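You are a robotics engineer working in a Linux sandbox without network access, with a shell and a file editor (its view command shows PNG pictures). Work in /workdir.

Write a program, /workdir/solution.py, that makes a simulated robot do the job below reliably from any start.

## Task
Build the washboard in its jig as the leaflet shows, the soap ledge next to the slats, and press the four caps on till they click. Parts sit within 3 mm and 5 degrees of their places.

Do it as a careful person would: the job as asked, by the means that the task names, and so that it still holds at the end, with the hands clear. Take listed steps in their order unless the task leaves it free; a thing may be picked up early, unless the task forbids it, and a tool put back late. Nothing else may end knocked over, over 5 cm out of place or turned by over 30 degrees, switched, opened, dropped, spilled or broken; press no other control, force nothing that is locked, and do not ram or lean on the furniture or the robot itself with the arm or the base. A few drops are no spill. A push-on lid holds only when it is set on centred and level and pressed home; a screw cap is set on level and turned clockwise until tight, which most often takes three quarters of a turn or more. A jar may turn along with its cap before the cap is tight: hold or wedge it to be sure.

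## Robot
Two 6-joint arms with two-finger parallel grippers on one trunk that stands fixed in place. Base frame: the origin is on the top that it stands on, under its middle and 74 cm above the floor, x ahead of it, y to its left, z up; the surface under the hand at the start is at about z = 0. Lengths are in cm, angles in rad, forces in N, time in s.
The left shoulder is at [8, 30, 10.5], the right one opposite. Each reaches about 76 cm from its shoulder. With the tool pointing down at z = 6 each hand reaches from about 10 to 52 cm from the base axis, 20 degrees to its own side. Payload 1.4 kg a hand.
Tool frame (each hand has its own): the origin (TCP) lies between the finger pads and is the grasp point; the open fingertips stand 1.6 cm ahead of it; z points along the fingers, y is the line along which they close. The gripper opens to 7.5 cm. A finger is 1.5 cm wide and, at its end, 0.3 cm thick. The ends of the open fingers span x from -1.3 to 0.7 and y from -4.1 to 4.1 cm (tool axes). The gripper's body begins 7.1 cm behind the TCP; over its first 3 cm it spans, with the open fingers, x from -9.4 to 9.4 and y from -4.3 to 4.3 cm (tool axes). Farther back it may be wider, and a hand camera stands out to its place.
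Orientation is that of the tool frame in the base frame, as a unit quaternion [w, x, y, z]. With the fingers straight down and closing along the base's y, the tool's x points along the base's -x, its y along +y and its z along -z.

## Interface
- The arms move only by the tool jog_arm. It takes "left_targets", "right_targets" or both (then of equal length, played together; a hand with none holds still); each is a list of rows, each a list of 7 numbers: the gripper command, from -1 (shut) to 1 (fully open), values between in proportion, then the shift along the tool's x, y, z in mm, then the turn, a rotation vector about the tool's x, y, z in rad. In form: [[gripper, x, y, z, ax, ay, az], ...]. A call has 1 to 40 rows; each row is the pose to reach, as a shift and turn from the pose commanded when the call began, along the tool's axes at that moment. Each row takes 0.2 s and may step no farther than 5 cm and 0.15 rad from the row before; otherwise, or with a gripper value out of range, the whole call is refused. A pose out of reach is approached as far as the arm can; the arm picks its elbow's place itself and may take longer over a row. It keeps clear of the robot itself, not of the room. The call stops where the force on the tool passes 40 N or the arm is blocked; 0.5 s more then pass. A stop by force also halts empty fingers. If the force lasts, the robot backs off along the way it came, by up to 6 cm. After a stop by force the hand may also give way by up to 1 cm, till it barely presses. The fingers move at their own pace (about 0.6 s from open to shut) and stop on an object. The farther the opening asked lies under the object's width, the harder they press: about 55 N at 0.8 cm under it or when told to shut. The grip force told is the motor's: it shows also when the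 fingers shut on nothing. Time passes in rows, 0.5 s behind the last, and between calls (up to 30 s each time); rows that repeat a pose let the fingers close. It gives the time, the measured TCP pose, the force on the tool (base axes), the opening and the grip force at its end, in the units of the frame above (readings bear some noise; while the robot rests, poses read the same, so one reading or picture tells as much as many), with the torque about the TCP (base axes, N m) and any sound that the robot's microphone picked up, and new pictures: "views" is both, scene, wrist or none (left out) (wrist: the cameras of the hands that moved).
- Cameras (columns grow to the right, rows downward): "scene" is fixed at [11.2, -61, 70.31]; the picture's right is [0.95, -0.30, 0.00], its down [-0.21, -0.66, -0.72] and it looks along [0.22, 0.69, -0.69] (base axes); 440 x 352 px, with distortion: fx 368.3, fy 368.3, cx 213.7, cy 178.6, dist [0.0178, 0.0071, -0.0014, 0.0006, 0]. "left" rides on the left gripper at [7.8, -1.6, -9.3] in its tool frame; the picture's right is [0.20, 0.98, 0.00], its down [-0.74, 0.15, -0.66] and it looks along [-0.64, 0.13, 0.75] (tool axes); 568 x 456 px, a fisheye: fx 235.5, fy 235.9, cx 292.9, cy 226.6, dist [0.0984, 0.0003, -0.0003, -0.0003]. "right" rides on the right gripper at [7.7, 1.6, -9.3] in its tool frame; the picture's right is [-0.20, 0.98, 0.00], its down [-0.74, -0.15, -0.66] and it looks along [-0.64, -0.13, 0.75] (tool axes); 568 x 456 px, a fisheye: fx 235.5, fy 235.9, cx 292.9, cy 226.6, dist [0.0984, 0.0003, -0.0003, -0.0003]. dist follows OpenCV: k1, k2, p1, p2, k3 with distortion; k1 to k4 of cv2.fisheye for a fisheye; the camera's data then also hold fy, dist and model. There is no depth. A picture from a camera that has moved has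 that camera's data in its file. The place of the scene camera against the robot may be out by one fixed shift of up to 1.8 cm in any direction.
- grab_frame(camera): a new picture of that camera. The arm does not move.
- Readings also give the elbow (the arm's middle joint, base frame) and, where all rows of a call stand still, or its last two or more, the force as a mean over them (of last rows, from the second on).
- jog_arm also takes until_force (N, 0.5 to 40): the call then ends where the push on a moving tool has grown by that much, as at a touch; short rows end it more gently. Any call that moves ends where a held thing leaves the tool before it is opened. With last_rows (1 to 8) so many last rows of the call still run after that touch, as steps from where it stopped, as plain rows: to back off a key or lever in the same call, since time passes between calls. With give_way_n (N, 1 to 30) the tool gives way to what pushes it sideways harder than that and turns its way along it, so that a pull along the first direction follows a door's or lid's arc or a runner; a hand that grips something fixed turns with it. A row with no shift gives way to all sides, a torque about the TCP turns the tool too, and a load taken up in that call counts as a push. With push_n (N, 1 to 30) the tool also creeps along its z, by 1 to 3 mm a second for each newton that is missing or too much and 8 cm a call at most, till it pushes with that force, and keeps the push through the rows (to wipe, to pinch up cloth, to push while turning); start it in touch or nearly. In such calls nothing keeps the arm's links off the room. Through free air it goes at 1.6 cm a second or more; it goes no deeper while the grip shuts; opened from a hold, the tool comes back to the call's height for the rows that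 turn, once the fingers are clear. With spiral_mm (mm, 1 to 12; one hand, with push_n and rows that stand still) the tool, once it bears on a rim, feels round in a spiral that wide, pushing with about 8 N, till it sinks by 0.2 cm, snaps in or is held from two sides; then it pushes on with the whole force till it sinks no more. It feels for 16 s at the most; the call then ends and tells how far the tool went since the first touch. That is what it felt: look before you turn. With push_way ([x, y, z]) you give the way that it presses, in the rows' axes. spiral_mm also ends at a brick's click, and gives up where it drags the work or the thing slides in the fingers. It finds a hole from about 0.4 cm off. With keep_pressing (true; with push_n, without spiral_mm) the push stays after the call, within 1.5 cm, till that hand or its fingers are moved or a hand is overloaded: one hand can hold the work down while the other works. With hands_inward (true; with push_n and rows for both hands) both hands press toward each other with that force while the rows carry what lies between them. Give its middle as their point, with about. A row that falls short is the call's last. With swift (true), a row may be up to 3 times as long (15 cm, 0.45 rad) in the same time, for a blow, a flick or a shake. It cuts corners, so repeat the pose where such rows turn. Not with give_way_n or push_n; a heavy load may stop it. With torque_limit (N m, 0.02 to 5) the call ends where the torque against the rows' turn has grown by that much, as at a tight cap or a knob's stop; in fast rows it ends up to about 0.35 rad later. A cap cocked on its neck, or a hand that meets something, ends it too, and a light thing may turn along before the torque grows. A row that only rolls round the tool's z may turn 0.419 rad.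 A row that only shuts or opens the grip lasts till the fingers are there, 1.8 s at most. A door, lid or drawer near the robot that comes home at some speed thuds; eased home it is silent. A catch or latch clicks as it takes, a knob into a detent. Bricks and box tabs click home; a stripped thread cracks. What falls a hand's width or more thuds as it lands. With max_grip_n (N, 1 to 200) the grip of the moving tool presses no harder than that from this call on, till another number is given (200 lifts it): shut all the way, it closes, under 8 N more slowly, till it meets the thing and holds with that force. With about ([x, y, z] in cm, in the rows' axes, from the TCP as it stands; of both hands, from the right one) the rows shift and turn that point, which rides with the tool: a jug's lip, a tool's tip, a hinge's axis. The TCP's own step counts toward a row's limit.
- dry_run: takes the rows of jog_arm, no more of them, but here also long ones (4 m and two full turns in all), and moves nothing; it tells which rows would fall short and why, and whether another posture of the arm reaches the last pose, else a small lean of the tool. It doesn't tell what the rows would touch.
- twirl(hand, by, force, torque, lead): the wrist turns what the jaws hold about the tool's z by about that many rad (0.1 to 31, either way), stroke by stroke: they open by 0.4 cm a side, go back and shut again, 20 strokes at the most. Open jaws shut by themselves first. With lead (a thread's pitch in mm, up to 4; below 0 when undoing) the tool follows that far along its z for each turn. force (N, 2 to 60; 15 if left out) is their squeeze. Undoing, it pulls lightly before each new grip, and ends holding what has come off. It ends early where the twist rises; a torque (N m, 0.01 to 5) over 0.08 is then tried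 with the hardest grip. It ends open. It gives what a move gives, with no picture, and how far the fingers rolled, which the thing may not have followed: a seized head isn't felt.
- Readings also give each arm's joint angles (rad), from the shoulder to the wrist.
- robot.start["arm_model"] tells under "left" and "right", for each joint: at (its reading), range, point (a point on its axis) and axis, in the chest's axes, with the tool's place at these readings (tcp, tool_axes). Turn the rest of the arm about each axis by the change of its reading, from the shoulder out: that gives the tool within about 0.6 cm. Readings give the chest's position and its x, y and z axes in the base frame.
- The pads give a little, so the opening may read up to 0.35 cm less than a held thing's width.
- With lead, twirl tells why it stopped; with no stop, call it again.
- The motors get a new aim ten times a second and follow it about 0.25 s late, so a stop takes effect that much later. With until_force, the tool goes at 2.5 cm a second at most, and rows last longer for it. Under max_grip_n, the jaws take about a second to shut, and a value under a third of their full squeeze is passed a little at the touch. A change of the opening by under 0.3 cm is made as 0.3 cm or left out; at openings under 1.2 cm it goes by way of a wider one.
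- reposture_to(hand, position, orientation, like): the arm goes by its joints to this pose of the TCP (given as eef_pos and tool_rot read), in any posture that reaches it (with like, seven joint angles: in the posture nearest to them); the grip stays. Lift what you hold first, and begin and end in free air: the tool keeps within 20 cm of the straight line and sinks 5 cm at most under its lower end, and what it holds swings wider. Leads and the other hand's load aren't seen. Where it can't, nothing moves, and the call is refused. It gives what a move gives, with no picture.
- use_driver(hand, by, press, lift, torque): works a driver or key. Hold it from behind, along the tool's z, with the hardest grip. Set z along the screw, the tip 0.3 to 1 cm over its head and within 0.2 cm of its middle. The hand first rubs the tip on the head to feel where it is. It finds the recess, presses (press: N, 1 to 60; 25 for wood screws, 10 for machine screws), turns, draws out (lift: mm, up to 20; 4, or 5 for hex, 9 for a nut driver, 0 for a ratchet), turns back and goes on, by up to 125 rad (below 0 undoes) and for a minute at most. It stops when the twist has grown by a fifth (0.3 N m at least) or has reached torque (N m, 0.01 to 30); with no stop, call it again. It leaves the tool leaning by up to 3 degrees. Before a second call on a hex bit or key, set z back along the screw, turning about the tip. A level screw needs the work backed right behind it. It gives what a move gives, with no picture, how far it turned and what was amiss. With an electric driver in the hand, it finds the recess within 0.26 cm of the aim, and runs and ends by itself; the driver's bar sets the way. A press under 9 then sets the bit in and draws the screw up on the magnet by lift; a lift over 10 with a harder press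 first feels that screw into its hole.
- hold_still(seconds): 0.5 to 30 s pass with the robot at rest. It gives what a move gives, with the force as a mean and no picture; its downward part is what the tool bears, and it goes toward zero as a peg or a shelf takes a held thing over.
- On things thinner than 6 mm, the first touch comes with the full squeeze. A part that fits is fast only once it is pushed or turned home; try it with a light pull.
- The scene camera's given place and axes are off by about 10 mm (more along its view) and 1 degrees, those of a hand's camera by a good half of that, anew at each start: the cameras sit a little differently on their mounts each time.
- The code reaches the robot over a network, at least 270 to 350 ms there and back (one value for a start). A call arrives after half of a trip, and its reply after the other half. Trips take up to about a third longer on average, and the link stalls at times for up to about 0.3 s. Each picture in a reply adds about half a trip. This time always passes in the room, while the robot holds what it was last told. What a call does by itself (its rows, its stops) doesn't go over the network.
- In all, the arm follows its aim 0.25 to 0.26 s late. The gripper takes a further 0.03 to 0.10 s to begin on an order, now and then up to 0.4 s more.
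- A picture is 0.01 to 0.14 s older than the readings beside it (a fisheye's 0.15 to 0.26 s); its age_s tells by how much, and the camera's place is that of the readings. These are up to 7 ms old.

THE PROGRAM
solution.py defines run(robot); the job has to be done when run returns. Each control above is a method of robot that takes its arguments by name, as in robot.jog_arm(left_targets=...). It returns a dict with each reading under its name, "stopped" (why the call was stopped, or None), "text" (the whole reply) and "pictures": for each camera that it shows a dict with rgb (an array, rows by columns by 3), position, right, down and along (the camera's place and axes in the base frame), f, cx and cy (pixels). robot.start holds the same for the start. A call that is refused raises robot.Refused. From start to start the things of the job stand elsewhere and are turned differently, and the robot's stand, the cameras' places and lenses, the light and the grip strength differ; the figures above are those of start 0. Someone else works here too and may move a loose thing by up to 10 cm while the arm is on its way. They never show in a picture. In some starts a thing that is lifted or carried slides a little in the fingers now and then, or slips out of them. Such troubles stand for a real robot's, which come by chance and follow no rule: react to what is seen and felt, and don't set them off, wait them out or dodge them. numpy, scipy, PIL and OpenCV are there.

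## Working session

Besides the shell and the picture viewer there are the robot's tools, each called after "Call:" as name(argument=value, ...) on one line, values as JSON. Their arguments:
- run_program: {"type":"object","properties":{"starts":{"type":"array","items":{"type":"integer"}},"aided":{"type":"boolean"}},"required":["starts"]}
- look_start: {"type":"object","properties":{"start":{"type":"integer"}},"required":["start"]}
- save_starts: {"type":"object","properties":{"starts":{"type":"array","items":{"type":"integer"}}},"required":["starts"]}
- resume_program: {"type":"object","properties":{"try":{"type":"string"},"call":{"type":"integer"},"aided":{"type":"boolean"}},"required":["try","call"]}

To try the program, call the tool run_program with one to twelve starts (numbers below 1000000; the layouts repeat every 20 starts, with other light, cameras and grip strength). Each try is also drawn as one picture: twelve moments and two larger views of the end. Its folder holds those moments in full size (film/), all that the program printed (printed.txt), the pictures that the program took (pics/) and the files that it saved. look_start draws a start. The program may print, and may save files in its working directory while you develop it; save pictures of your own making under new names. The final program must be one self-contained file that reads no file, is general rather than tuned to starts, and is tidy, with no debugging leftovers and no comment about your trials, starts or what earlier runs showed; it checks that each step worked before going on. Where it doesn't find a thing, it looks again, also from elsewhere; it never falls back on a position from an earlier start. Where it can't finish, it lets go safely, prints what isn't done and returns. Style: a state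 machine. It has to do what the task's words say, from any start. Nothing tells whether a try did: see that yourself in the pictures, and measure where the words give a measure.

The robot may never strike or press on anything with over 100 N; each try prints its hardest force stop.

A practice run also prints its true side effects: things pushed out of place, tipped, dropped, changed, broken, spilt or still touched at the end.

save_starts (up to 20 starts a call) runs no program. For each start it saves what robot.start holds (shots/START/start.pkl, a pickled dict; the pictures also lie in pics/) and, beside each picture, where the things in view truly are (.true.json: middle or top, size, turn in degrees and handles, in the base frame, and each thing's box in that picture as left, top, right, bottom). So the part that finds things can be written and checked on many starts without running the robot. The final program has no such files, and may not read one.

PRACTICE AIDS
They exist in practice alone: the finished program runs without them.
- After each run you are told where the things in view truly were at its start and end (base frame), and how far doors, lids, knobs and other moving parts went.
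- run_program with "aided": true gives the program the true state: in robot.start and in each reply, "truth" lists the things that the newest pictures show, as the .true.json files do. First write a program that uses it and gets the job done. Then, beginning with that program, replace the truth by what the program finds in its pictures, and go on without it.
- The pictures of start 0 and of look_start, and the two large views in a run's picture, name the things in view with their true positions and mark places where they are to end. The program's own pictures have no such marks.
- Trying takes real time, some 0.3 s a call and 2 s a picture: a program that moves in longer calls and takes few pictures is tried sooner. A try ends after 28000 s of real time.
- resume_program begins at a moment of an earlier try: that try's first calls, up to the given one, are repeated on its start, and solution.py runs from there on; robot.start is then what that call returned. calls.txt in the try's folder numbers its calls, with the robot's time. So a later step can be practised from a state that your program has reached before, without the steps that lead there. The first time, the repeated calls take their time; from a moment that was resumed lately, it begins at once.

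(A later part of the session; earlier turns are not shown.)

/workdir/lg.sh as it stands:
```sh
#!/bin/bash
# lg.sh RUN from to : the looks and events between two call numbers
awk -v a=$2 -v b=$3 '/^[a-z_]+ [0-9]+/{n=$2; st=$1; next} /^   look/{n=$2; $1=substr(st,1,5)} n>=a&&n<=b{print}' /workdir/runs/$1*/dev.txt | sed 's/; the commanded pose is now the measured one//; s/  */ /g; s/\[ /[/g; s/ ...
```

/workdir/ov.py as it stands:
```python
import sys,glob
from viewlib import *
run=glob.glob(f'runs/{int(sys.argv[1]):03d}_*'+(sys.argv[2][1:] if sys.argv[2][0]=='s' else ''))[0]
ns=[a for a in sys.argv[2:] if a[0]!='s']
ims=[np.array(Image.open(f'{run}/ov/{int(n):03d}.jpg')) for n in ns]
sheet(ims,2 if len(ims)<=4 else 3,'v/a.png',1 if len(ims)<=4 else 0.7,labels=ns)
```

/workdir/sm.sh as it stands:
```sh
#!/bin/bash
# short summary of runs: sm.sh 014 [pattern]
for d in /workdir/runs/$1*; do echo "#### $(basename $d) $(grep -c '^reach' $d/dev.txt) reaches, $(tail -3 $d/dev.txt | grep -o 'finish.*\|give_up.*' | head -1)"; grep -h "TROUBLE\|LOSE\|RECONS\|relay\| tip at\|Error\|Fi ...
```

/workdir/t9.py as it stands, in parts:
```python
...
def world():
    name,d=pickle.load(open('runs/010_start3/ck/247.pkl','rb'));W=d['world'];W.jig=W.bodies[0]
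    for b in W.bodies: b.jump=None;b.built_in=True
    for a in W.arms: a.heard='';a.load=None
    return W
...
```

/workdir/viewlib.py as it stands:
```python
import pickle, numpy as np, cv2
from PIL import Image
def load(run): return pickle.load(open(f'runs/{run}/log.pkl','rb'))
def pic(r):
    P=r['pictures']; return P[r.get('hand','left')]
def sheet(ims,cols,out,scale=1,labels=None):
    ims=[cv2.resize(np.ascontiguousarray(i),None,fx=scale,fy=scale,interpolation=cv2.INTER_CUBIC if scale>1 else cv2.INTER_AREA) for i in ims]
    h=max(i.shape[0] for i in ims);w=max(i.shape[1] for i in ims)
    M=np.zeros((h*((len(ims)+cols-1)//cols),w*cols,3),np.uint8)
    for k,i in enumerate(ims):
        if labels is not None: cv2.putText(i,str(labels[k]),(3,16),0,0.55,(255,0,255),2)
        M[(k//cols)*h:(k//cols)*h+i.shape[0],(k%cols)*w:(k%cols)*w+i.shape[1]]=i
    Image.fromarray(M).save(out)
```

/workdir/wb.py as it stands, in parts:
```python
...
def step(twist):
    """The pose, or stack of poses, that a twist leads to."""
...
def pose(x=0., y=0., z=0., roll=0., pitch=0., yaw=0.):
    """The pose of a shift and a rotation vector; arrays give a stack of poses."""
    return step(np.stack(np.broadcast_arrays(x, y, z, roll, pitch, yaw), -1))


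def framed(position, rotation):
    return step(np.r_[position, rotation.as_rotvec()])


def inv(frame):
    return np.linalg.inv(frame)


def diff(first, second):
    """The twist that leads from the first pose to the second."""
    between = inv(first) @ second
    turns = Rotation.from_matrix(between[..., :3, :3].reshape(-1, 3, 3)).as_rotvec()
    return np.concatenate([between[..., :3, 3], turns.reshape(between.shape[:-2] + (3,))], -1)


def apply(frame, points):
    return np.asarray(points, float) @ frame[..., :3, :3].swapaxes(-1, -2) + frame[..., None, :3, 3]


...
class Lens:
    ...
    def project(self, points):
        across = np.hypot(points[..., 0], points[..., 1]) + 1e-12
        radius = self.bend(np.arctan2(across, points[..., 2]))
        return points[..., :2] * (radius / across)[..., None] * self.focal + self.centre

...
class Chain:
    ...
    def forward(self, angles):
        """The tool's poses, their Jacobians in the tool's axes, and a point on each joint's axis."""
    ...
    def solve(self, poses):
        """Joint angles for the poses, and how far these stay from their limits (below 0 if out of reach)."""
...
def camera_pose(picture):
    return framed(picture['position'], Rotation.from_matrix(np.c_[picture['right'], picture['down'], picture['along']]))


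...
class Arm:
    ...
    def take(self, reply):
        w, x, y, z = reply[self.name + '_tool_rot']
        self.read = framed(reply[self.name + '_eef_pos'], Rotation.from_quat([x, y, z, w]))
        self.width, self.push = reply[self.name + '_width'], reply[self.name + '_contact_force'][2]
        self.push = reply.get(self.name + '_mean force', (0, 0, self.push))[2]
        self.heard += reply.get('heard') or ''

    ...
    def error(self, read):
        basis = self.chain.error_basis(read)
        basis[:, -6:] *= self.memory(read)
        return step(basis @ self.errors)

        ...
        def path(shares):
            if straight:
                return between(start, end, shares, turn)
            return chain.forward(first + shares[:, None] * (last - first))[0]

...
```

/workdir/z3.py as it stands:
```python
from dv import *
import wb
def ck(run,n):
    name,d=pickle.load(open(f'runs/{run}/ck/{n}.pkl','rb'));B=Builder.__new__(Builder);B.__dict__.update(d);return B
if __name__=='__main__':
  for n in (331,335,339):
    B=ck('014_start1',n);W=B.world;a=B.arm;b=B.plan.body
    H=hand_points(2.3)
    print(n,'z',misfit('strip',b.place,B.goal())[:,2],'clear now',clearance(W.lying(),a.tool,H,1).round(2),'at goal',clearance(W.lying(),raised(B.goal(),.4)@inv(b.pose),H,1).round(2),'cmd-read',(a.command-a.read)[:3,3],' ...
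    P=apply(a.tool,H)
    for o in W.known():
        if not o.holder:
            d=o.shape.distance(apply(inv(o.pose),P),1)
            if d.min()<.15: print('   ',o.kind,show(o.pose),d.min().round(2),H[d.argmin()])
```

```bash
cd /workdir; ./sm.sh 017 16; grep -h WEAK runs/017*/dev.txt | awk '{print $2}' | sort | uniq -c; for d in runs/017*; do echo $d $(grep -c '^lower' $d/dev.txt) lowers; done
```

```text
#### 017_start0 16 reaches, finish 434 cpu 143
1 RECONSIDER name board [ 49.4 -20.1 1.6 0.5 0. -90.4] n231 s0.74
1 RECONSIDER strip [37.9 37.4 1.6 0.3 0.1 1.6] n150 s0.74
1 == the far left cap right relay at [ 27. -32.7 1.5 -0. 0. 0. ] cost 0.4 grip [-0.1 -0.1 1.3 0. -8. 30. ] t 754.9
1 TROUBLE the far left cap, lower: the part does not go in
1 TROUBLE The washboard is built.
#### 017_start1 20 reaches, finish 488 cpu 154
1 TROUBLE slat 3, carry: stopped in row 6 (right hand): the held thing left the tool
1 LOSE slat [ 37.8 -30. 2.9 -0. -0.2 86.4] n155 s0.80
1 TROUBLE slat 5, carry: stopped in row 6 (right hand): the held thing left the tool
1 LOSE slat [ 41.5 -28.9 6. 0.5 0. 86.9] n155 s0.81
1 TROUBLE the far left cap, press: the cap did not click
1 TROUBLE the near right cap, lower: the part does not go in
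1 RECONSIDER cap [ 33.3 -30.1 1.7 0. 89.8 59.7] n53 s0.77
1 == the near right cap right tip at [ 33.3 -30.1 1.7 0. 89.8 59.7] cost 0.7 grip [ -1.2 0. 0.5 0. -69.8 -0. ] t 1253.0
1 LOSE cap [ 37.1 -30. 1.8 -0. 30. 60. ] n48 s0.35
1 TROUBLE The washboard is built.
#### 017_start17 20 reaches, give_up 623 
1 RECONSIDER slat [ 29.8 -19.9 1.6 0.4 -0.1 -89.4] n116 s0.74
1 == the far left cap right relay at [ 27.2 -32.8 1.5 -0. 0. 0. ] cost 0.4 grip [-0.1 -0.1 1.3 -0. -8. 30. ] t 683.4
1 RECONSIDER cap [19. -2.8 0.8 0. 0. 0.3] n46 s0.80
1 LOSE cap [ 43. -37.5 0.9 -0. -0.2 -0. ] n42 s0.20
1 TROUBLE the far right cap, reach: the part is not where it was
6 TROUBLE the far right cap, lower: the part does not go in
1 TROUBLE Not done: the far right cap, the near right cap
#### 017_start19 21 reaches, finish 510 cpu 161
1 TROUBLE slat 1, carry: stopped in row 9 (right hand): the held thing left the tool
1 LOSE slat [ 36.6 -19.1 6.3 -0.3 -0. -90.9] n152 s0.67
1 TROUBLE slat 1, carry: stopped in row 7 (right hand): the held thing left the tool
1 LOSE slat [ 30.9 -23.7 6.3 -0.6 0.1 -90.2] n152 s0.71
1 == the far left cap right relay at [ 27.2 -38.3 1.5 0. 0. -0. ] cost 0.4 grip [-0.1 -0. 1.3 0. -8. 15. ] t 892.8
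1 LOSE cap [19. -5.9 0.7 0.5 0.1 -0.3] n18 s0.45
1 TROUBLE the far left cap, reach: the part is not where it was
1 TROUBLE the far left cap, lower: the part does not go in
1 RECONSIDER cap [ 46.7 -41.5 0.8 0. 90. -90. ] n22 s0.70
1 == the near right cap right tip at [ 46.7 -41.5 0.8 0. 90. -90. ] cost 2.9 grip [ -1.2 0. 0.4 -0. -75. -0. ] t 1339.5
1 LOSE cap [ 46. -35.9 2. 0.4 29.9 -59.9] n48 s0.41
1 TROUBLE The washboard is built.
      4 jig
      5 slat
runs/017_start0 28 lowers
runs/017_start1 29 lowers
runs/017_start17 56 lowers
runs/017_start19 30 lowers
```

```bash
cd /workdir && grep -n "cap" runs/017_start17/dev.txt | grep -v "look" | sed 's/  */ /g' | cut -c1-120 | head -24; grep -A1 "== the far right cap" runs/017_start17/dev.txt | grep reach; grep -A1 "== the near right cap" runs/017_start1/dev.txt | grep reach
```

```text
23: found cap [ 32.5 -32.9 1.5 0. -0. -0. ] n19 s0.88
24: found cap [ 27.4 -33. 1.5 0. -0. 0. ] n21 s0.87
30: found cap [ 38.3 -31.8 1.5 0. -0. -0. ] n11 s0.86
35: found cap [ 43.1 -37.7 0.9 -0. -0. -0. ] n24 s0.81
228:== the far left cap right relay at [ 27.2 -32.8 1.5 -0. 0. 0. ] cost 0.4 grip [-0.1 -0.1 1.3 -0. -8. 30. ] t 683.4
246:== the far left cap left seat at [19.1 -2.9 0.6 0.1 -0.1 0.3] cost 1.0 grip [ -0.3 0.2 1.3 -0. -16. -30. ] t 736.9
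249: RECONSIDER cap [19. -2.8 0.8 0. 0. 0.3] n46 s0.80
271:== the near left cap right seat at [ 38.3 -31.6 1.5 0. -0. -0. ] cost 0.7 grip [ -0.2 -0.2 1.3 -0. -16. 45. ] t 825.
291:== the far right cap right seat at [ 43. -37.4 0.9 -0. -0.2 0. ] cost 1.0 grip [ -0.5 -0.1 1.3 -0. -24. 15. ] t 894.
295: LOSE cap [ 43. -37.5 0.9 -0. -0.2 -0. ] n42 s0.20
297: TROUBLE the far right cap, reach: the part is not where it was
303: found cap [ 52.6 -39.1 0.9 -0. -0. 0. ] n20 s0.80
306:== the far right cap right seat at [ 52.6 -39.1 0.9 -0. -0. 0. ] cost 1.1 grip [ -0.5 -0.1 1.3 -0. -24. 15. ] t 923.
339: TROUBLE the far right cap, lower: the part does not go in
353:== the far right cap right seat at [ 40.4 -20.8 1.7 0.3 -1. 0.9] cost 1.0 grip [ -0.5 -0.3 1.3 -0. -24. 30. ] t 1073
387: TROUBLE the far right cap, lower: the part does not go in
402:== the far right cap right seat at [ 40.3 -17.9 1.8 0.4 -0.7 0.6] cost 1.0 grip [ -0.5 -0.3 1.3 0. -24. 30. ] t 1230
436: TROUBLE the far right cap, lower: the part does not go in
450:== the far right cap right seat at [ 40.5 -17.8 1.8 0.4 -1.2 0.7] cost 1.0 grip [ -0.5 -0.3 1.3 0. -24. 30. ] t 1379
486: TROUBLE the far right cap, lower: the part does not go in
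500:== the far right cap right seat at [ 40.3 -17.9 1.8 0.3 -0.7 0.7] cost 1.0 grip [ -0.5 -0.3 1.3 -0. -24. 30. ] t 153
535: TROUBLE the far right cap, lower: the part does not go in
549:== the far right cap right seat at [ 40.5 -17.9 1.7 0.3 -1.2 0.9] cost 1.0 grip [ -0.5 -0.3 1.3 0. -24. 30. ] t 1692
583: TROUBLE the far right cap, lower: the part does not go in
reach 311 cpu 111
reach 322 cpu 114
reach 370 cpu 123
reach 421 cpu 136
reach 470 cpu 148
reach 523 cpu 161
reach 574 cpu 174
reach 389 cpu 125
reach 444 cpu 141
reach 446 cpu 142
reach 467 cpu 149
```

```bash
cd /workdir && ./lg.sh 017_start17 286 326 | cut -c1-110; cat > crop.py <<'EOF'
"""crop.py RUN n n ... : zoomed raw pictures about the plan's body at these looks"""
import sys,glob
from z3 import *
run=glob.glob(f'runs/{sys.argv[1]}*')[0];L=pickle.load(open(run+'/log.pkl','rb'))
cks=sorted(int(os.path.basename(f)[:-4]) for f in glob.glob(run+'/ck/*.pkl'))
ims=[]
off=cks[0]
for a in sys.argv[2:]:
    n=int(a);B=ck(run[5:],min([c for c in cks if c>=n] or [cks[-1]]));name,kw,r=L[n-off]
    arm=B.world.arms[kw['camera']=='right'];pic=r['pictures'][kw['camera']]
    B0=ck(run[5:],max(c for c in cks if c<n));b=B0.plan.body
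    read=camera_pose(pic)@inv(arm.stated_eye);cam=read@arm.error(read)@arm.eye
    p=apply(inv(arm.eye),b.pose[None,:3,3])[0] if b.holder else apply(inv(cam),b.pose[None,:3,3])[0]
    u,v=arm.lens.project(p).astype(int);h=int(os.environ.get('H',45))
    im=np.pad(pic['rgb'],((h,h),(h,h),(0,0)))[v:v+2*h,u:u+2*h]
    ims.append(cv2.resize(im,(360,360),interpolation=cv2.INTER_CUBIC))
sheet(ims,min(4,len(ims)),'v/a.png',1,labels=sys.argv[2:])
EOF
sed -i '1a import os' crop.py
```

```text
== the near left cap right seat at [38.3 -31.6 1.5 0. -0. -0.] cost .7 grip [-.2 -.2 1.3 -0. -16. 45.] t 825.3
reach 289 r cap n36 s.82 off [1.31 .18 4.24 -.37 -0. -.32] j146 s.74
reach 291 r cap n38 s.83 off [.81 -.08 1.96 -.23 .05 .17] j130 s.75
reach 293 r cap n35 s.81 off [-.06 .1 -.14 .16 -.31 .07] j31 s.60
reach 295 r cap n41 s.83 off [.05 -.02 -0. .05 -.27 -.15] j30 s.60
carry 298 r cap n32 s.67 off [11.05 -41.88 -2.43 .3 .3 0.] G [-.03 -.03 -.01 .19 -.19 0.] j64 s.66
carry 300 r cap n28 s.69 off [-.06 -.14 2.3 -.34 .05 -0.] G [-.03 -.03 -.01 .19 -.19 0.] j329 s.54
align 302 r cap n27 s.65 off [.04 .12 1.4 -0. -.17 0.] G [-.03 -.03 -.01 .19 -.19 0.] j328 s.53
lower 304 r cap n28 s.47 off [.05 .02 .12 .16 -.23 -0.] G [-.03 -.03 -.01 .19 -.19 0.] j342 s.51
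 !! 307 None snap
== the far right cap right seat at [43. -37.4 .9 -0. -.2 0.] cost 1.0 grip [-.5 -.1 1.3 -0. -24. 15.] t 894.5
reach 313 r cap n41 s.78 off [1.98 -.07 3.9 -.02 -.11 -.38] j70 s.69
reach 315 r cap n42 s.75 off [.81 .07 1.88 -.05 .14 .04] j37 s.66
 LOSE cap [43. -37.5 .9 -0. -.2 -0.] n42 s.20
reach 317 r
 TROUBLE the far right cap, reach: the part is not where it was
find 322 r
 found cap [52.6 -39.1 .9 -0. -0. 0.] n20 s.80
== the far right cap right seat at [52.6 -39.1 .9 -0. -0. 0.] cost 1.1 grip [-.5 -.1 1.3 -0. -24. 15.] t 923.6
reach 325 r cap n39 s.77 off [1.88 -.17 4.04 .25 .19 .37] j5 s.71
```

```bash
cd /workdir && python crop.py 017_start17 313 315 325 327 289 291 295 298
```

```text
(no output)
```

View /workdir/v/a.png

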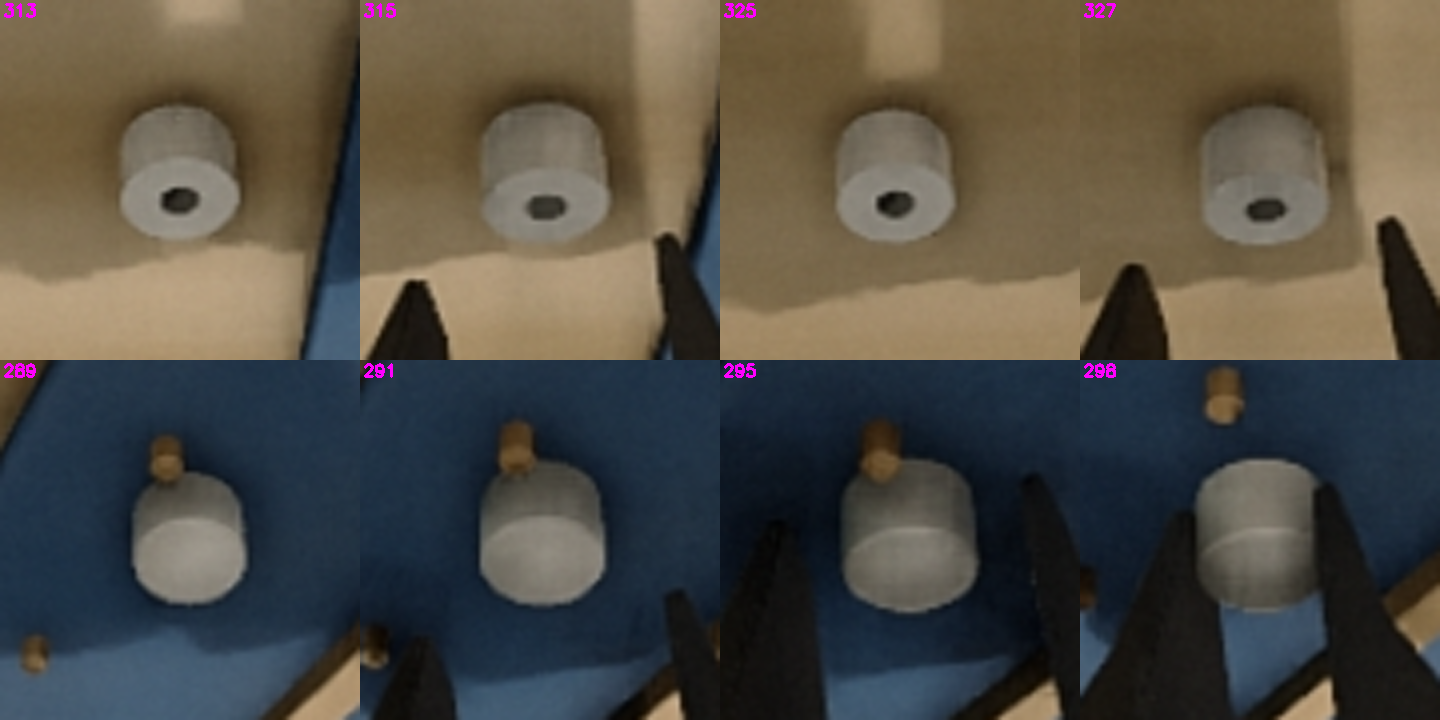

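```bash
cd /workdir && ./lg.sh 017_start1 296 400 | grep -v "^align\|^reach\|^carry" | cut -c1-115 | head -40; ./lg.sh 017_start1 388 402 | cut -c1-100; python crop.py 017_start1 391 393 395 446 465 469 471 473
```

```text
press 301 r cap n28 s.60 off [-.01 -.05 1.08 -.07 .09 -0.] G [-.03 -.05 -.06 .06 -.04 0.] j121 s.59
 TROUBLE the far left cap, press: the cap did not click
lower 309 r cap n32 s.68 off [.1 .14 .15 .2 -.43 -0.] G [-.07 -.09 -.04 3.5 -1.88 .03] j77 s.84
check 313 r cap n37 s.85 off [.1 .13 .07 .41 -.44 -0.] j117 s.82
== the far left cap right seat at [4.1 -26.9 1.6 .4 -.4 -29.9] cost 1.3 grip [-.3 -.5 1.3 0. -24. 60.] t 873.0
lower 328 r cap n29 s.61 off [.17 .43 .89 1.59 -.75 -.01] G [-.01 -.01 -.09 .7 -.4 -0.] j119 s.61
lower 332 r cap n28 s.55 off [.27 .29 .88 1.15 -.81 -.01] G [-.01 -.01 -.09 .7 -.4 -0.] j120 s.57
lower 336 r cap n29 s.62 off [-.06 -.01 .23 .27 -.15 -0.] G [-.01 -.01 -.09 .7 -.4 -0.] j120 s.58
 !! 341 None snap
== the near left cap right seat at [3.7 -42.3 1.5 -.1 -.1 .2] cost .6 grip [-.1 -.1 1.3 0. -8. 30.] t 962.1
lower 360 r cap n34 s.62 off [.01 .01 .15 .16 .2 0.] G [-.08 -.05 -.07 .04 -.08 -0.] j474 s.50
 WEAK j474 s.50
 !! 362 None snap
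== the far right cap right seat at [25.8 -41.9 1.5 -.2 .3 .1] cost .7 grip [-.3 -.1 1.3 -0. -16. 15.] t 102.5
lower 381 r cap n32 s.47 off [.03 -.01 .16 -.14 -.2 0.] G [-.04 -.01 .02 .03 -.09 -0.] j179 s.73
 !! 385 None snap
== the near right cap right seat at [43.3 -5.2 1. .2 -.1 -120.] cost .6 grip [.1 -.1 1.3 -0. -8. 120.] t 1081.1
lower 304 r cap n28 s.47 off [.05 .02 .12 .16 -.23 -0.] G [-.03 -.03 -.01 .19 -.19 0.] j342 s.51
 !! 307 None snap
== the far right cap right seat at [43. -37.4 .9 -0. -.2 0.] cost 1.0 grip [-.5 -.1 1.3 -0. -24. 15.] t 894.5
 LOSE cap [43. -37.5 .9 -0. -.2 -0.] n42 s.20
 TROUBLE the far right cap, reach: the part is not where it was
find 322 r
 found cap [52.6 -39.1 .9 -0. -0. 0.] n20 s.80
== the far right cap right seat at [52.6 -39.1 .9 -0. -0. 0.] cost 1.1 grip [-.5 -.1 1.3 -0. -24. 15.] t 923.6
lower 338 r cap n23 s.58 off [.42 .18 1.02 .66 -1.22 -.01] G [.09 .03 -.04 .01 -.04 -0.] j164 s.74
lower 342 r cap n19 s.58 off [.56 .29 1.04 1.02 -1.88 -.02] G [.09 .03 -.04 .01 -.04 -0.] j165 s.73
lower 346 r cap n23 s.58 off [.36 .14 1.04 .76 -1.28 -.01] G [.09 .03 -.04 .01 -.04 -0.] j163 s.72
lower 350 r cap n22 s.55 off [.41 .21 1.01 .78 -1.44 -.01] G [.09 .03 -.04 .01 -.04 -0.] j167 s.71
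lower 354 r cap n22 s.58 off [.41 .2 1.01 .65 -1.53 -.01] G [.09 .03 -.04 .01 -.04 -0.] j160 s.72
lower 358 r cap n20 s.61 off [.49 .28 1. .68 -1.62 -.01] G [.09 .03 -.04 .01 -.04 -0.] j166 s.69
 TROUBLE the far right cap, lower: the part does not go in
lower 366 r cap n25 s.71 off [.35 .18 .24 .55 -.99 -0.] G [.09 .03 -.04 .01 -.04 -0.] j86 s.73
check 370 r cap n39 s.80 off [.35 .17 .24 .26 -1.01 -0.] j93 s.74
== the far right cap right seat at [4.4 -2.8 1.7 .3 -1. .9] cost 1.0 grip [-.5 -.3 1.3 -0. -24. 30.] t 1073.9
lower 387 r cap n23 s.60 off [.39 .29 1.04 .79 -1.31 -.01] G [.04 .02 .01 .04 -.07 -0.] j110 s.63
lower 391 r cap n25 s.57 off [.42 .17 1.04 .79 -1.38 -.01] G [.04 .02 .01 .04 -.07 -0.] j122 s.63
lower 395 r cap n21 s.63 off [.54 .36 1.03 .98 -1.47 -.01] G [.04 .02 .01 .04 -.07 -0.] j123 s.61
lower 399 r cap n24 s.64 off [.36 .32 1.04 .96 -1.55 -.01] G [.04 .02 .01 .04 -.07 -0.] j122 s.60
lower 300 l strip n204 s.62 off [.03 -.03 .67 -.23 -.11 -.01] G [.03 -.02 .18 -.09 -.84 -.26] j72 s.75
== the near right cap right seat at [43.3 -5.2 1. .2 -.1 -120.] cost .6 grip [.1 -.1 1.3 -0. -8. 120
reach 391 r cap n37 s.63 off [.73 -.15 4.36 -.21 .25 .04] j0 s.00
reach 393 r cap n44 s.57 off [.42 .07 2.03 -.02 .02 .03] j0 s.00
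reach 395 r cap n51 s.50 off [.07 -0. -.22 .07 -.11 -0.] j0 s.00
reach 397 r cap n50 s.58 off [.04 -.03 -.09 .07 -.17 .02] j0 s.00
carry 400 r cap n41 s.32 off [22.87 31.4 -2.79 -.15 .13 -0.] G [.02 -.04 .08 .15 .08 0.] j0 s.00
carry 402 r cap n41 s.31 off [-.06 -.08 2.35 .18 -.06 -0.] G [.02 -.04 .08 .15 .08 0.] j465 s.56
align 389 r cap n24 s.58 off [-.04 .01 1.12 .05 .1 0.] G [.04 .02 .01 .04 -.07 -0.] j142 s.62
lower 391 r cap n25 s.57 off [.42 .17 1.04 .79 -1.38 -.01] G [.04 .02 .01 .04 -.07 -0.] j122 s.63
align 393 r cap n25 s.60 off [-.06 -.05 1.17 -.27 .18 -0.] G [.04 .02 .01 .04 -.07 -0.] j142 s.63
lower 395 r cap n21 s.63 off [.54 .36 1.03 .98 -1.47 -.01] G [.04 .02 .01 .04 -.07 -0.] j123 s.61
align 397 r cap n25 s.59 off [-.13 .01 1.18 -.27 .29 -0.] G [.04 .02 .01 .04 -.07 -0.] j117 s.60
lower 399 r cap n24 s.64 off [.36 .32 1.04 .96 -1.55 -.01] G [.04 .02 .01 .04 -.07 -0.] j122 s.60
align 401 r cap n26 s.62 off [.06 .11 1.24 -.03 -.1 0.] G [.04 .02 .01 .04 -.07 -0.] j119 s.56
check 388 l cap n37 s.77 off [.22 -.16 .04 -.15 -.72 0.] j129 s.74
== the far left cap left seat at [4.2 11.8 .8 -.1 -.7 -1.1] cost 1.0 grip [-.5 .3 1.3 -0. -24. -30.]
reach 390 l cap n38 s.78 off [1.71 -.04 3.77 -.18 .25 .08] j150 s.74
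reach 392 l cap n38 s.80 off [.98 -.06 1.86 .14 .07 .14] j124 s.79
reach 394 l cap n38 s.59 off [.01 .02 -.02 .08 -.08 .01] j115 s.78
carry 397 l cap n26 s.64 off [-11.6 7.15 -3.17 .34 -.4 -0.] G [-.01 .01 .01 -.04 -.07 -0.] j122 s.81
carry 399 l cap n23 s.70 off [.07 -.14 2.49 .94 1.11 .01] G [-.08 .04 .09 .58 1.02 -.01] j155 s.70
align 401 l cap n24 s.61 off [-.08 .09 1.09 .3 .3 0.] G [-.08 .04 .09 .58 1.02 -.01] j190 s.68Traceback (most recent call last):
  File "/workdir/crop.py", line 11, in <module>
    arm=B.world.arms[kw['camera']=='right'];pic=r['pictures'][kw['camera']]
                     ~~^^^^^^^^^^
KeyError: 'camera'
```

View /workdir/v/a.png

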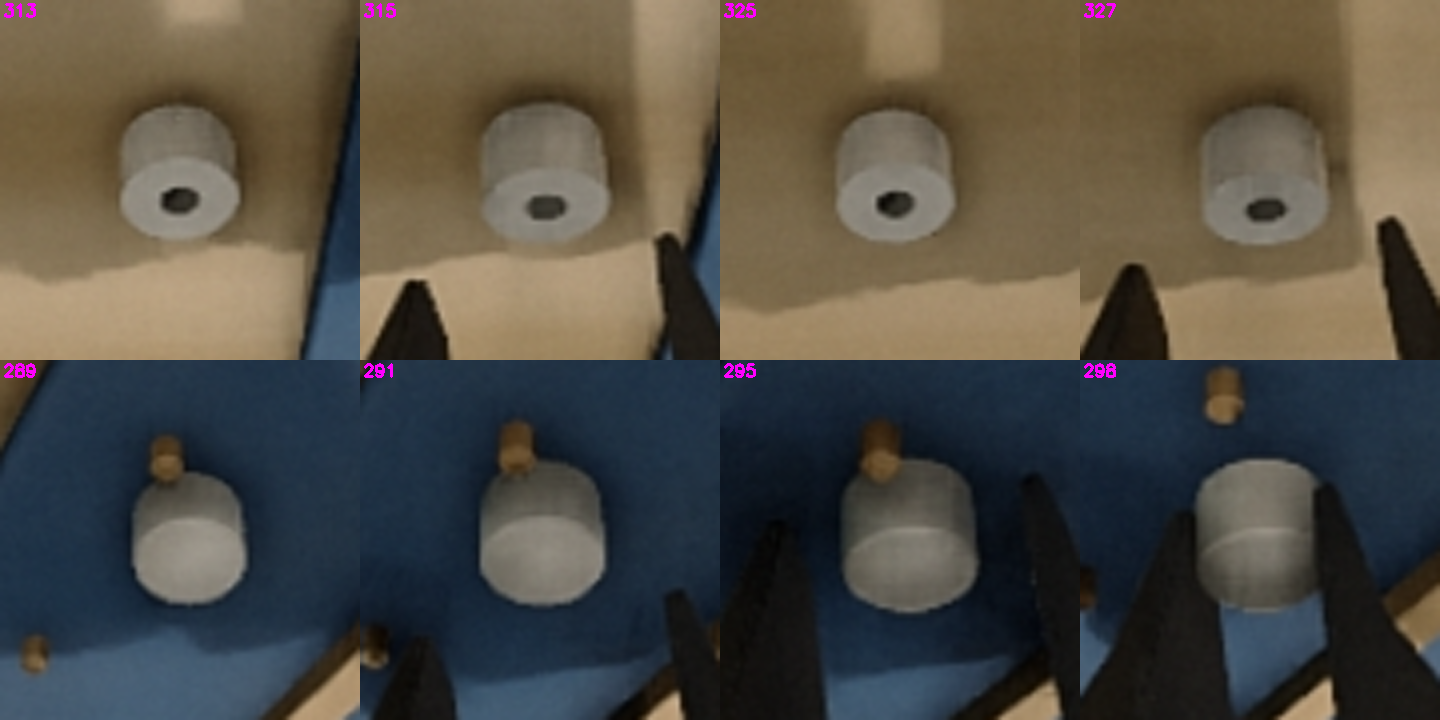

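```bash
cd /workdir && sed -i 's#/workdir/runs/$1\*/dev.txt#/workdir/runs/$1/dev.txt#; s#s/0\\.\\(\[0-9\]\\)/.\\1/g#s/\\([^0-9]\\)0\\.\\([0-9]\\)/\\1.\\2/g#' lg.sh && cat lg.sh | tail -1 | cut -c150-; sed -i "s#glob.glob(f'runs/{sys.argv\[1\]}\*')\[0\]#'runs/'+sys.argv[1]#" crop.py; sed -i "s#^run=.*#run='runs/'+sys.argv[1]#" ov.py; ./lg.sh 017_start1 268 301 | grep -v "^align\|^reach\|^carry" | cut -c1-100; python crop.py 017_start1 391 393 395 446 465 469 471 473
```

```text
the commanded pose is now the measured one//; s/  */ /g; s/\[ /[/g; s/ \]/]/g; s/\([^0-9]\)0\.\([0-9]\)/\1.\2/g; s/ jig n/ j/' | cut -c1-${W:-130}
check 269 l strip n177 s.68 off [-.1 .08 .02 .03 -.01 .1] j97 s.79
== the far left cap right seat at [34.7 -41.6 1.5 -.2 -.1 -30.] cost 1.3 grip [-.3 -.5 1.3 -0. -24. 
lower 287 r cap n30 s.63 off [-.03 .02 .29 .17 .07 0.] G [-.03 -.05 -.06 .06 -.04 0.] j118 s.61
press 301 r cap n28 s.60 off [-.01 -.05 1.08 -.07 .09 -0.] G [-.03 -.05 -.06 .06 -.04 0.] j121 s.59
 TROUBLE the far left cap, press: the cap did not clickTraceback (most recent call last):
  File "/workdir/crop.py", line 11, in <module>
    arm=B.world.arms[kw['camera']=='right'];pic=r['pictures'][kw['camera']]
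                     ~~^^^^^^^^^^
KeyError: 'camera'
```

View /workdir/v/a.png

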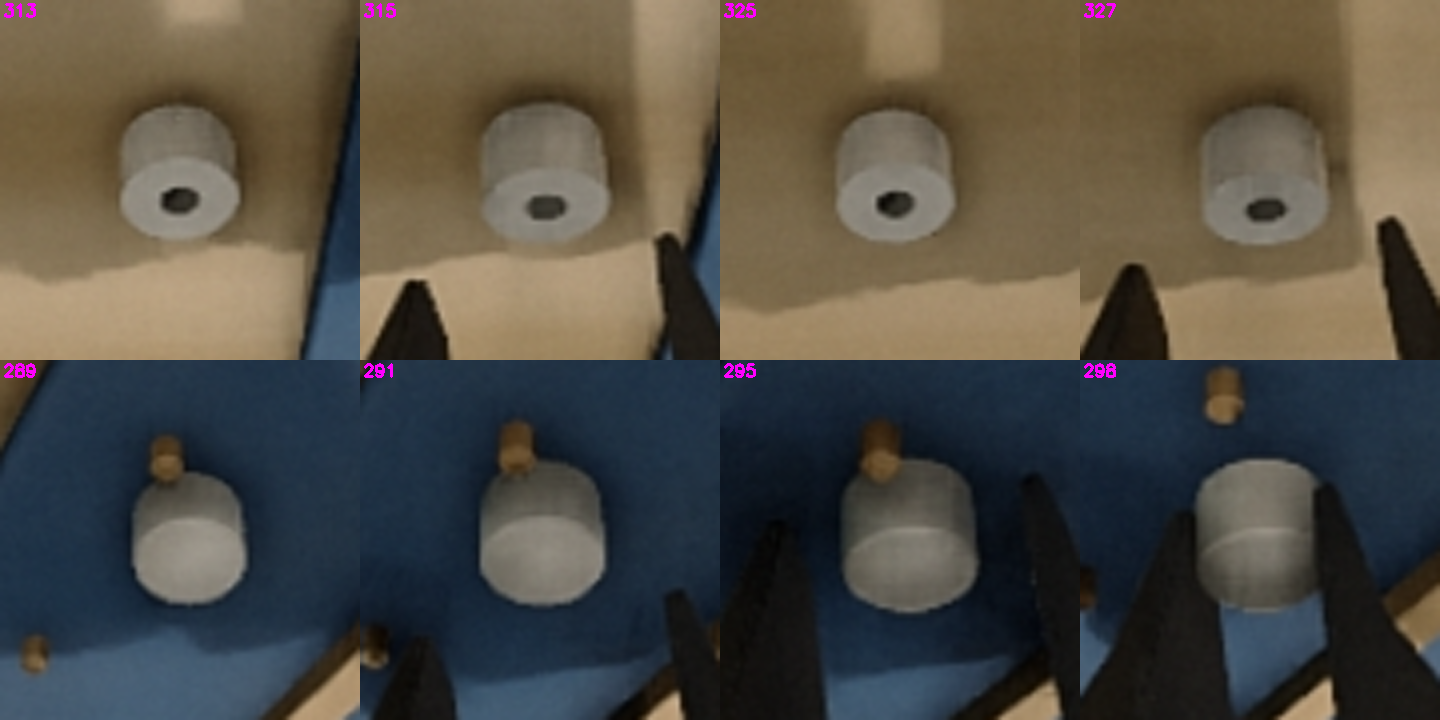

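```bash
cd /workdir && sed -i 's/    n=int(a);B=/    n=int(a)\n    while L[n-off][0]!="grab_frame": n+=1\n    B=/' crop.py && rm v/a.png && python crop.py 017_start1 391 393 395 445 447 469 471 473 && python - <<'EOF'
import pickle,glob,numpy as np
from dv import *
for run in sorted(glob.glob('runs/017*')):
    L=pickle.load(open(run+'/log.pkl','rb'));txt=open(run+'/dev.txt').read().split('\n')
    for i,l in enumerate(txt):
        if l.startswith('press'):
            n=int(l.split()[1])+1;out=[]
            while len(L[n][1].get('right_targets',L[n][1].get('left_targets',[])))==4:
                h='right' if 'right_targets' in L[n][1] else 'left';r=L[n][2];f=r.get(h+'_mean force',r[h+'_contact_force'])
                out.append('%.0f%s'%(f[2],'*' if r.get('heard') else ''));n+=1
            print(run[9:],l.split()[1],' '.join(out),'| last F',np.round(f))
EOF
```

```text
Traceback (most recent call last):
  File "<stdin>", line 11, in <module>
NameError: name 'f' is not defined
```

```bash
cd /workdir && cat > pf.py <<'EOF'
import pickle,glob,sys,numpy as np
from dv import *
for run in sorted(glob.glob(f'runs/{sys.argv[1]}*')):
    L=pickle.load(open(run+'/log.pkl','rb'));txt=open(run+'/dev.txt').read().split('\n');res=[]
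    for i,l in enumerate(txt):
        if l.startswith('press'):
            n=int(l.split()[1])+1;out=[]
            while len(L[n][1].get('right_targets',L[n][1].get('left_targets',[])))==4:
                h='right' if 'right_targets' in L[n][1] else 'left';r=L[n][2];f=r.get(h+'_mean force',r[h+'_contact_force'])
                out.append('%.0f%s'%(f[2],'*' if r.get('heard') else ''));n+=1
            res.append(' '.join(out))
    print(run[9:],' | '.join(res))
EOF
python pf.py 017
```

```text
start0  | 6 8 9* | 5 6 8 10* | 5 10*
start1 5 5 8 10 11 11 13 15 17 19 20 | 5 6 7 8 10* | 7 9* | 5 6 9 11* | 9 13*
start17 6 7 9 11* | 5 7 9*
start19 5 6 8 9 12 14 15 17 18 20 22 | 6 8 10* |  | 8 10*
```

View /workdir/v/a.png

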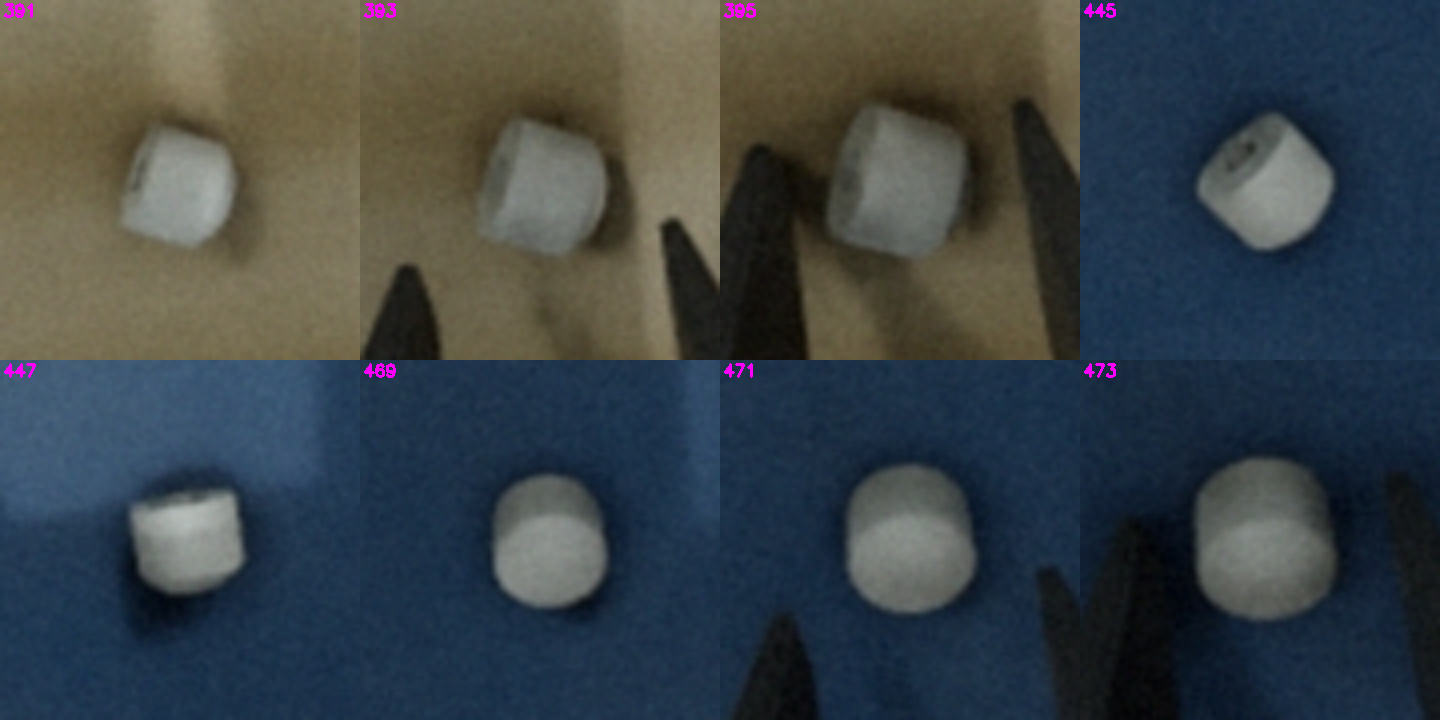

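```bash
cd /workdir && grep -n '!!\|^press\|^grip\|^release' runs/017_start19/dev.txt | tail -22 | cut -c1-40 | tr '\n' ';' | sed 's/  */ /g'; cat > pr.py <<'EOF'
import pickle,sys
from dv import *
run,a,b=sys.argv[1],int(sys.argv[2]),int(sys.argv[3]);L=pickle.load(open(f'runs/{run}/log.pkl','rb'));T0=None
for n in range(a,b+1):
    nm,kw,r=L[n]
    if nm!='jog_arm': continue
    h='right' if 'right_targets' in kw else 'left';w,x,y,z=r[h+'_tool_rot'];T=framed(r[h+'_eef_pos'],Rotation.from_quat([x,y,z,w]))
    if T0 is None: T0=T
    print(n,(T-T0)[:3,3].round(2),(T0[:3,:3]@diff(T0,T)[3:]*57).round(1),np.round(r.get(h+'_mean force',r[h+'_contact_force'])),r[h+'_width'],r.get('heard') or '')
EOF
echo; python pr.py 017_start1 286 299;  python pr.py 017_start1 335 342
```

```text
300:grip 311 ;308:release 320 ;333:grip 343 ;372:release 384 ;382:grip 394 ;390:press 403 ;391: !! 415 None snap;392:release 415 ;401:grip 425 ;409:press 434 ;410: !! 437 None snap;411:release 438 ;421:grip 449 ;428: !! 457 None snap;430:press 458 ;431:release 459 ;447:grip 473 ;456:release 485 ;468:grip 495 ;476:press 504 ;477: !! 506 None snap;478:release 507 ;
286 [0. 0. 0.] [ 0. -0.  0.] [-2. -2.  2.] 1.63 
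288 [-0.04 -0.05 -0.04] [ 0.8 -1.1 -0. ] [5. 3. 5.] 1.63 
289 [-0.13 -0.1  -0.11] [ 1.6 -2.2 -0. ] [2. 1. 5.] 1.63 
290 [-0.19 -0.05 -0.19] [ 2.2 -3.2  0.1] [4. 3. 8.] 1.63 
291 [-0.15 -0.18 -0.24] [ 2.9 -4.1 -0.1] [ 6.  4. 10.] 1.63 
292 [-0.27 -0.15 -0.29] [ 3.6 -5.1 -0. ] [ 4.  2. 11.] 1.63 
293 [-0.32 -0.19 -0.33] [ 4.3 -6.2 -0.1] [-1.  0. 11.] 1.63 
294 [-0.35 -0.22 -0.37] [ 5.  -7.1 -0. ] [ 0.  1. 13.] 1.63 
295 [-0.38 -0.26 -0.41] [ 5.7 -8.  -0.1] [ 0.  1. 15.] 1.63 
296 [-0.41 -0.27 -0.43] [ 6.2 -8.8 -0.1] [-1. -0. 17.] 1.63 
297 [-0.44 -0.3  -0.48] [ 6.8 -9.8 -0.2] [-2. -1. 19.] 1.63 
298 [-0.51 -0.31 -0.53] [  7.4 -10.5  -0.1] [-4. -2. 20.] 1.63 
299 [-0.04 -0.06  0.03] [ 0.1 -0.1  0. ] [-10.  -8.  -4.] 1.63 
335 [0. 0. 0.] [ 0. -0. -0.] [-15. -11.  -5.] 1.63 
337 [ 0.04 -0.14  0.  ] [ 0.7 -0.9 -0.1] [6. 4. 5.] 1.63 
338 [ 0.   -0.13 -0.04] [ 1.3 -2.1 -0.2] [6. 4. 6.] 1.63 
339 [-0.04 -0.17 -0.14] [ 2.1 -3.  -0.1] [2. 2. 7.] 1.63 
340 [-0.08 -0.2  -0.19] [ 2.8 -4.  -0.3] [4. 3. 8.] 1.63 
341 [-0.15 -0.24 -0.3 ] [ 3.2 -4.8 -0.2] [ 4.  3. 10.] 1.63 snap
342 [ 0.08  0.   -0.08] [-0.1  0.2 -0.1] [-11.  -7.  -4.] 1.63 
```

```bash
cd /workdir && cat > kk.py <<'EOF'
import glob
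from z3 import *
for run in ['017_start1','017_start19','017_start0']:
  L=pickle.load(open(f'runs/{run}/log.pkl','rb'));D=[];Tq=[]
  for l in open(f'runs/{run}/dev.txt'):
    if l.startswith('press'):
        n=int(l.split()[1]);B=ck(run,n);arm=B.arm;c=arm.command;h=arm.name;n+=1;d=[];tq=[]
        while L[n][0]=='jog_arm' and len(L[n][1].get(h+'_targets',[]))==4:
            row=np.array(L[n][1][h+'_targets'][-1][1:])/(10,10,10,1,1,1);c=c@step(row);r=L[n][2];arm.take(r)
            qc=arm.chain.solve(c)[0][0];q=arm.chain.solve(arm.read)[0];J=arm.chain.forward(q)[1][0];R=arm.read[:3,:3]
            w=np.r_[R.T@np.array(r[h+'_contact_force']),100*R.T@np.array(r[h+'_wrist_torque'])]
            d.append(qc-q[0]);tq.append(-J.T@w);n+=1
        if len(d)>1: D+=list(np.array(d)-np.mean(d,0));Tq+=list(np.array(tq)-np.mean(tq,0))
  D,Tq=np.array(D),np.array(Tq)
  print(run,len(D),'K Nm/rad',(D*Tq).sum(0)/(D*D).sum(0)/100,'corr',np.array([np.corrcoef(D[:,j],Tq[:,j])[0,1] for j in range(6)]))
EOF
python kk.py
```

```text
017_start1 24 K Nm/rad [-224.76   75.53   74.24   -0.59   33.68    0.41] corr [-0.48  0.97  0.93 -0.02  0.37  0.01]
017_start19 16 K Nm/rad [ 2.92 66.53 59.85 -9.1  10.82  1.97] corr [ 0.01  0.99  0.96 -0.51  0.1   0.08]
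017_start0 9 K Nm/rad [-170.2    64.04   90.61   12.45  -54.93  -15.36] corr [-0.21  0.93  0.78  0.54 -0.48 -0.27]
```

```bash
cd /workdir && sed -i "s/100\*R.T@np.array(r\[h+'_wrist_torque'\])/0,0,0/; s/R.T@np.array(r\[h+'_contact_force'\])/R.T@np.array(r.get(h+'_mean force',r[h+'_contact_force']))/" kk.py && python kk.py; python - <<'EOF'
from z3 import *
B=ck('017_start1',287);arm=B.arm;q=arm.chain.solve(arm.read)[0];J=arm.chain.forward(q)[1][0];R=arm.read[:3,:3]
K=np.array([80,80,80,10,10,10])*100.
C=J/K@J.T
for F in ([0,0,-10],):
    t=C@np.r_[R.T@F,0,0,0];print(R@t[:3],R@t[3:]*57)
EOF
```

```text
017_start1 24 K Nm/rad [ 2.06 74.45 69.15 -4.91 -4.97  1.93] corr [ 0.01  0.98  0.94 -0.16 -0.13  0.23]
017_start19 16 K Nm/rad [-54.91  65.19  48.17 -26.24   1.04   2.39] corr [-0.31  0.99  0.94 -0.88  0.02  0.17]
017_start0 9 K Nm/rad [-29.88  77.98 116.53   8.68  -1.1   -9.2 ] corr [-0.07  0.96  0.86  0.38 -0.02 -0.32]
[-2.16 -1.47 -5.21] [-5.65  8.25  0.05]
```

```bash
cd /workdir && cat > kk2.py <<'EOF'
from z3 import *
for run in ['017_start1','017_start19']:
  L=pickle.load(open(f'runs/{run}/log.pkl','rb'))
  for l in open(f'runs/{run}/dev.txt'):
    if l.startswith('press'):
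        n=int(l.split()[1]);B=ck(run,n);arm=B.arm;c=arm.command;h=arm.name;n+=1;d=[];f=[]
        while L[n][0]=='jog_arm' and len(L[n][1].get(h+'_targets',[]))==4:
            row=np.array(L[n][1][h+'_targets'][-1][1:])/(10,10,10,1,1,1);c=c@step(row);r=L[n][2];arm.take(r)
            qc=arm.chain.solve(c)[0][0];q=arm.chain.solve(arm.read)[0];J=arm.chain.forward(q)[1][0];R=arm.read[:3,:3]
            d.append(qc-q[0]);f.append(r.get(h+'_mean force',r[h+'_contact_force']));n+=1
        if len(d)>2: print(len(d),'dq mrad/step',(np.array(d[-1])-d[0])/(len(d)-1)*1e3,'lever',(J.T@np.r_[R.T@(0,0,-1),0,0,0]).round(0),'dF',((np.array(f[-1])-f[0])/(len(d)-1)).round(1))
EOF
python kk2.py
```

```text
11 dq mrad/step [-0.09 10.67  5.21  4.31 -0.07 -0.23] lever [-0. 52. 37. 12. -0. -0.] dF [-0.9 -0.5  1.5]
5 dq mrad/step [-0.33  8.16  8.36  4.09 -0.85 -0.38] lever [-0. 52. 34.  9. -0. -0.] dF [-0.5 -0.3  1.4]
4 dq mrad/step [ 0.02 12.18  5.17  4.74 -0.28  0.16] lever [-0. 46. 31.  6. -0. -0.] dF [-1.4 -0.5  2.1]
11 dq mrad/step [-0.17 11.05  5.51  3.97  0.1  -0.28] lever [ 0. 49. 35. 11. -0.  0.] dF [-1.3  0.7  1.7]
3 dq mrad/step [-0.64 12.94  6.61  2.63 -0.61 -0.21] lever [ 0. 40. 29.  4. -0. -0.] dF [-0.3 -0.7  1.9]
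```

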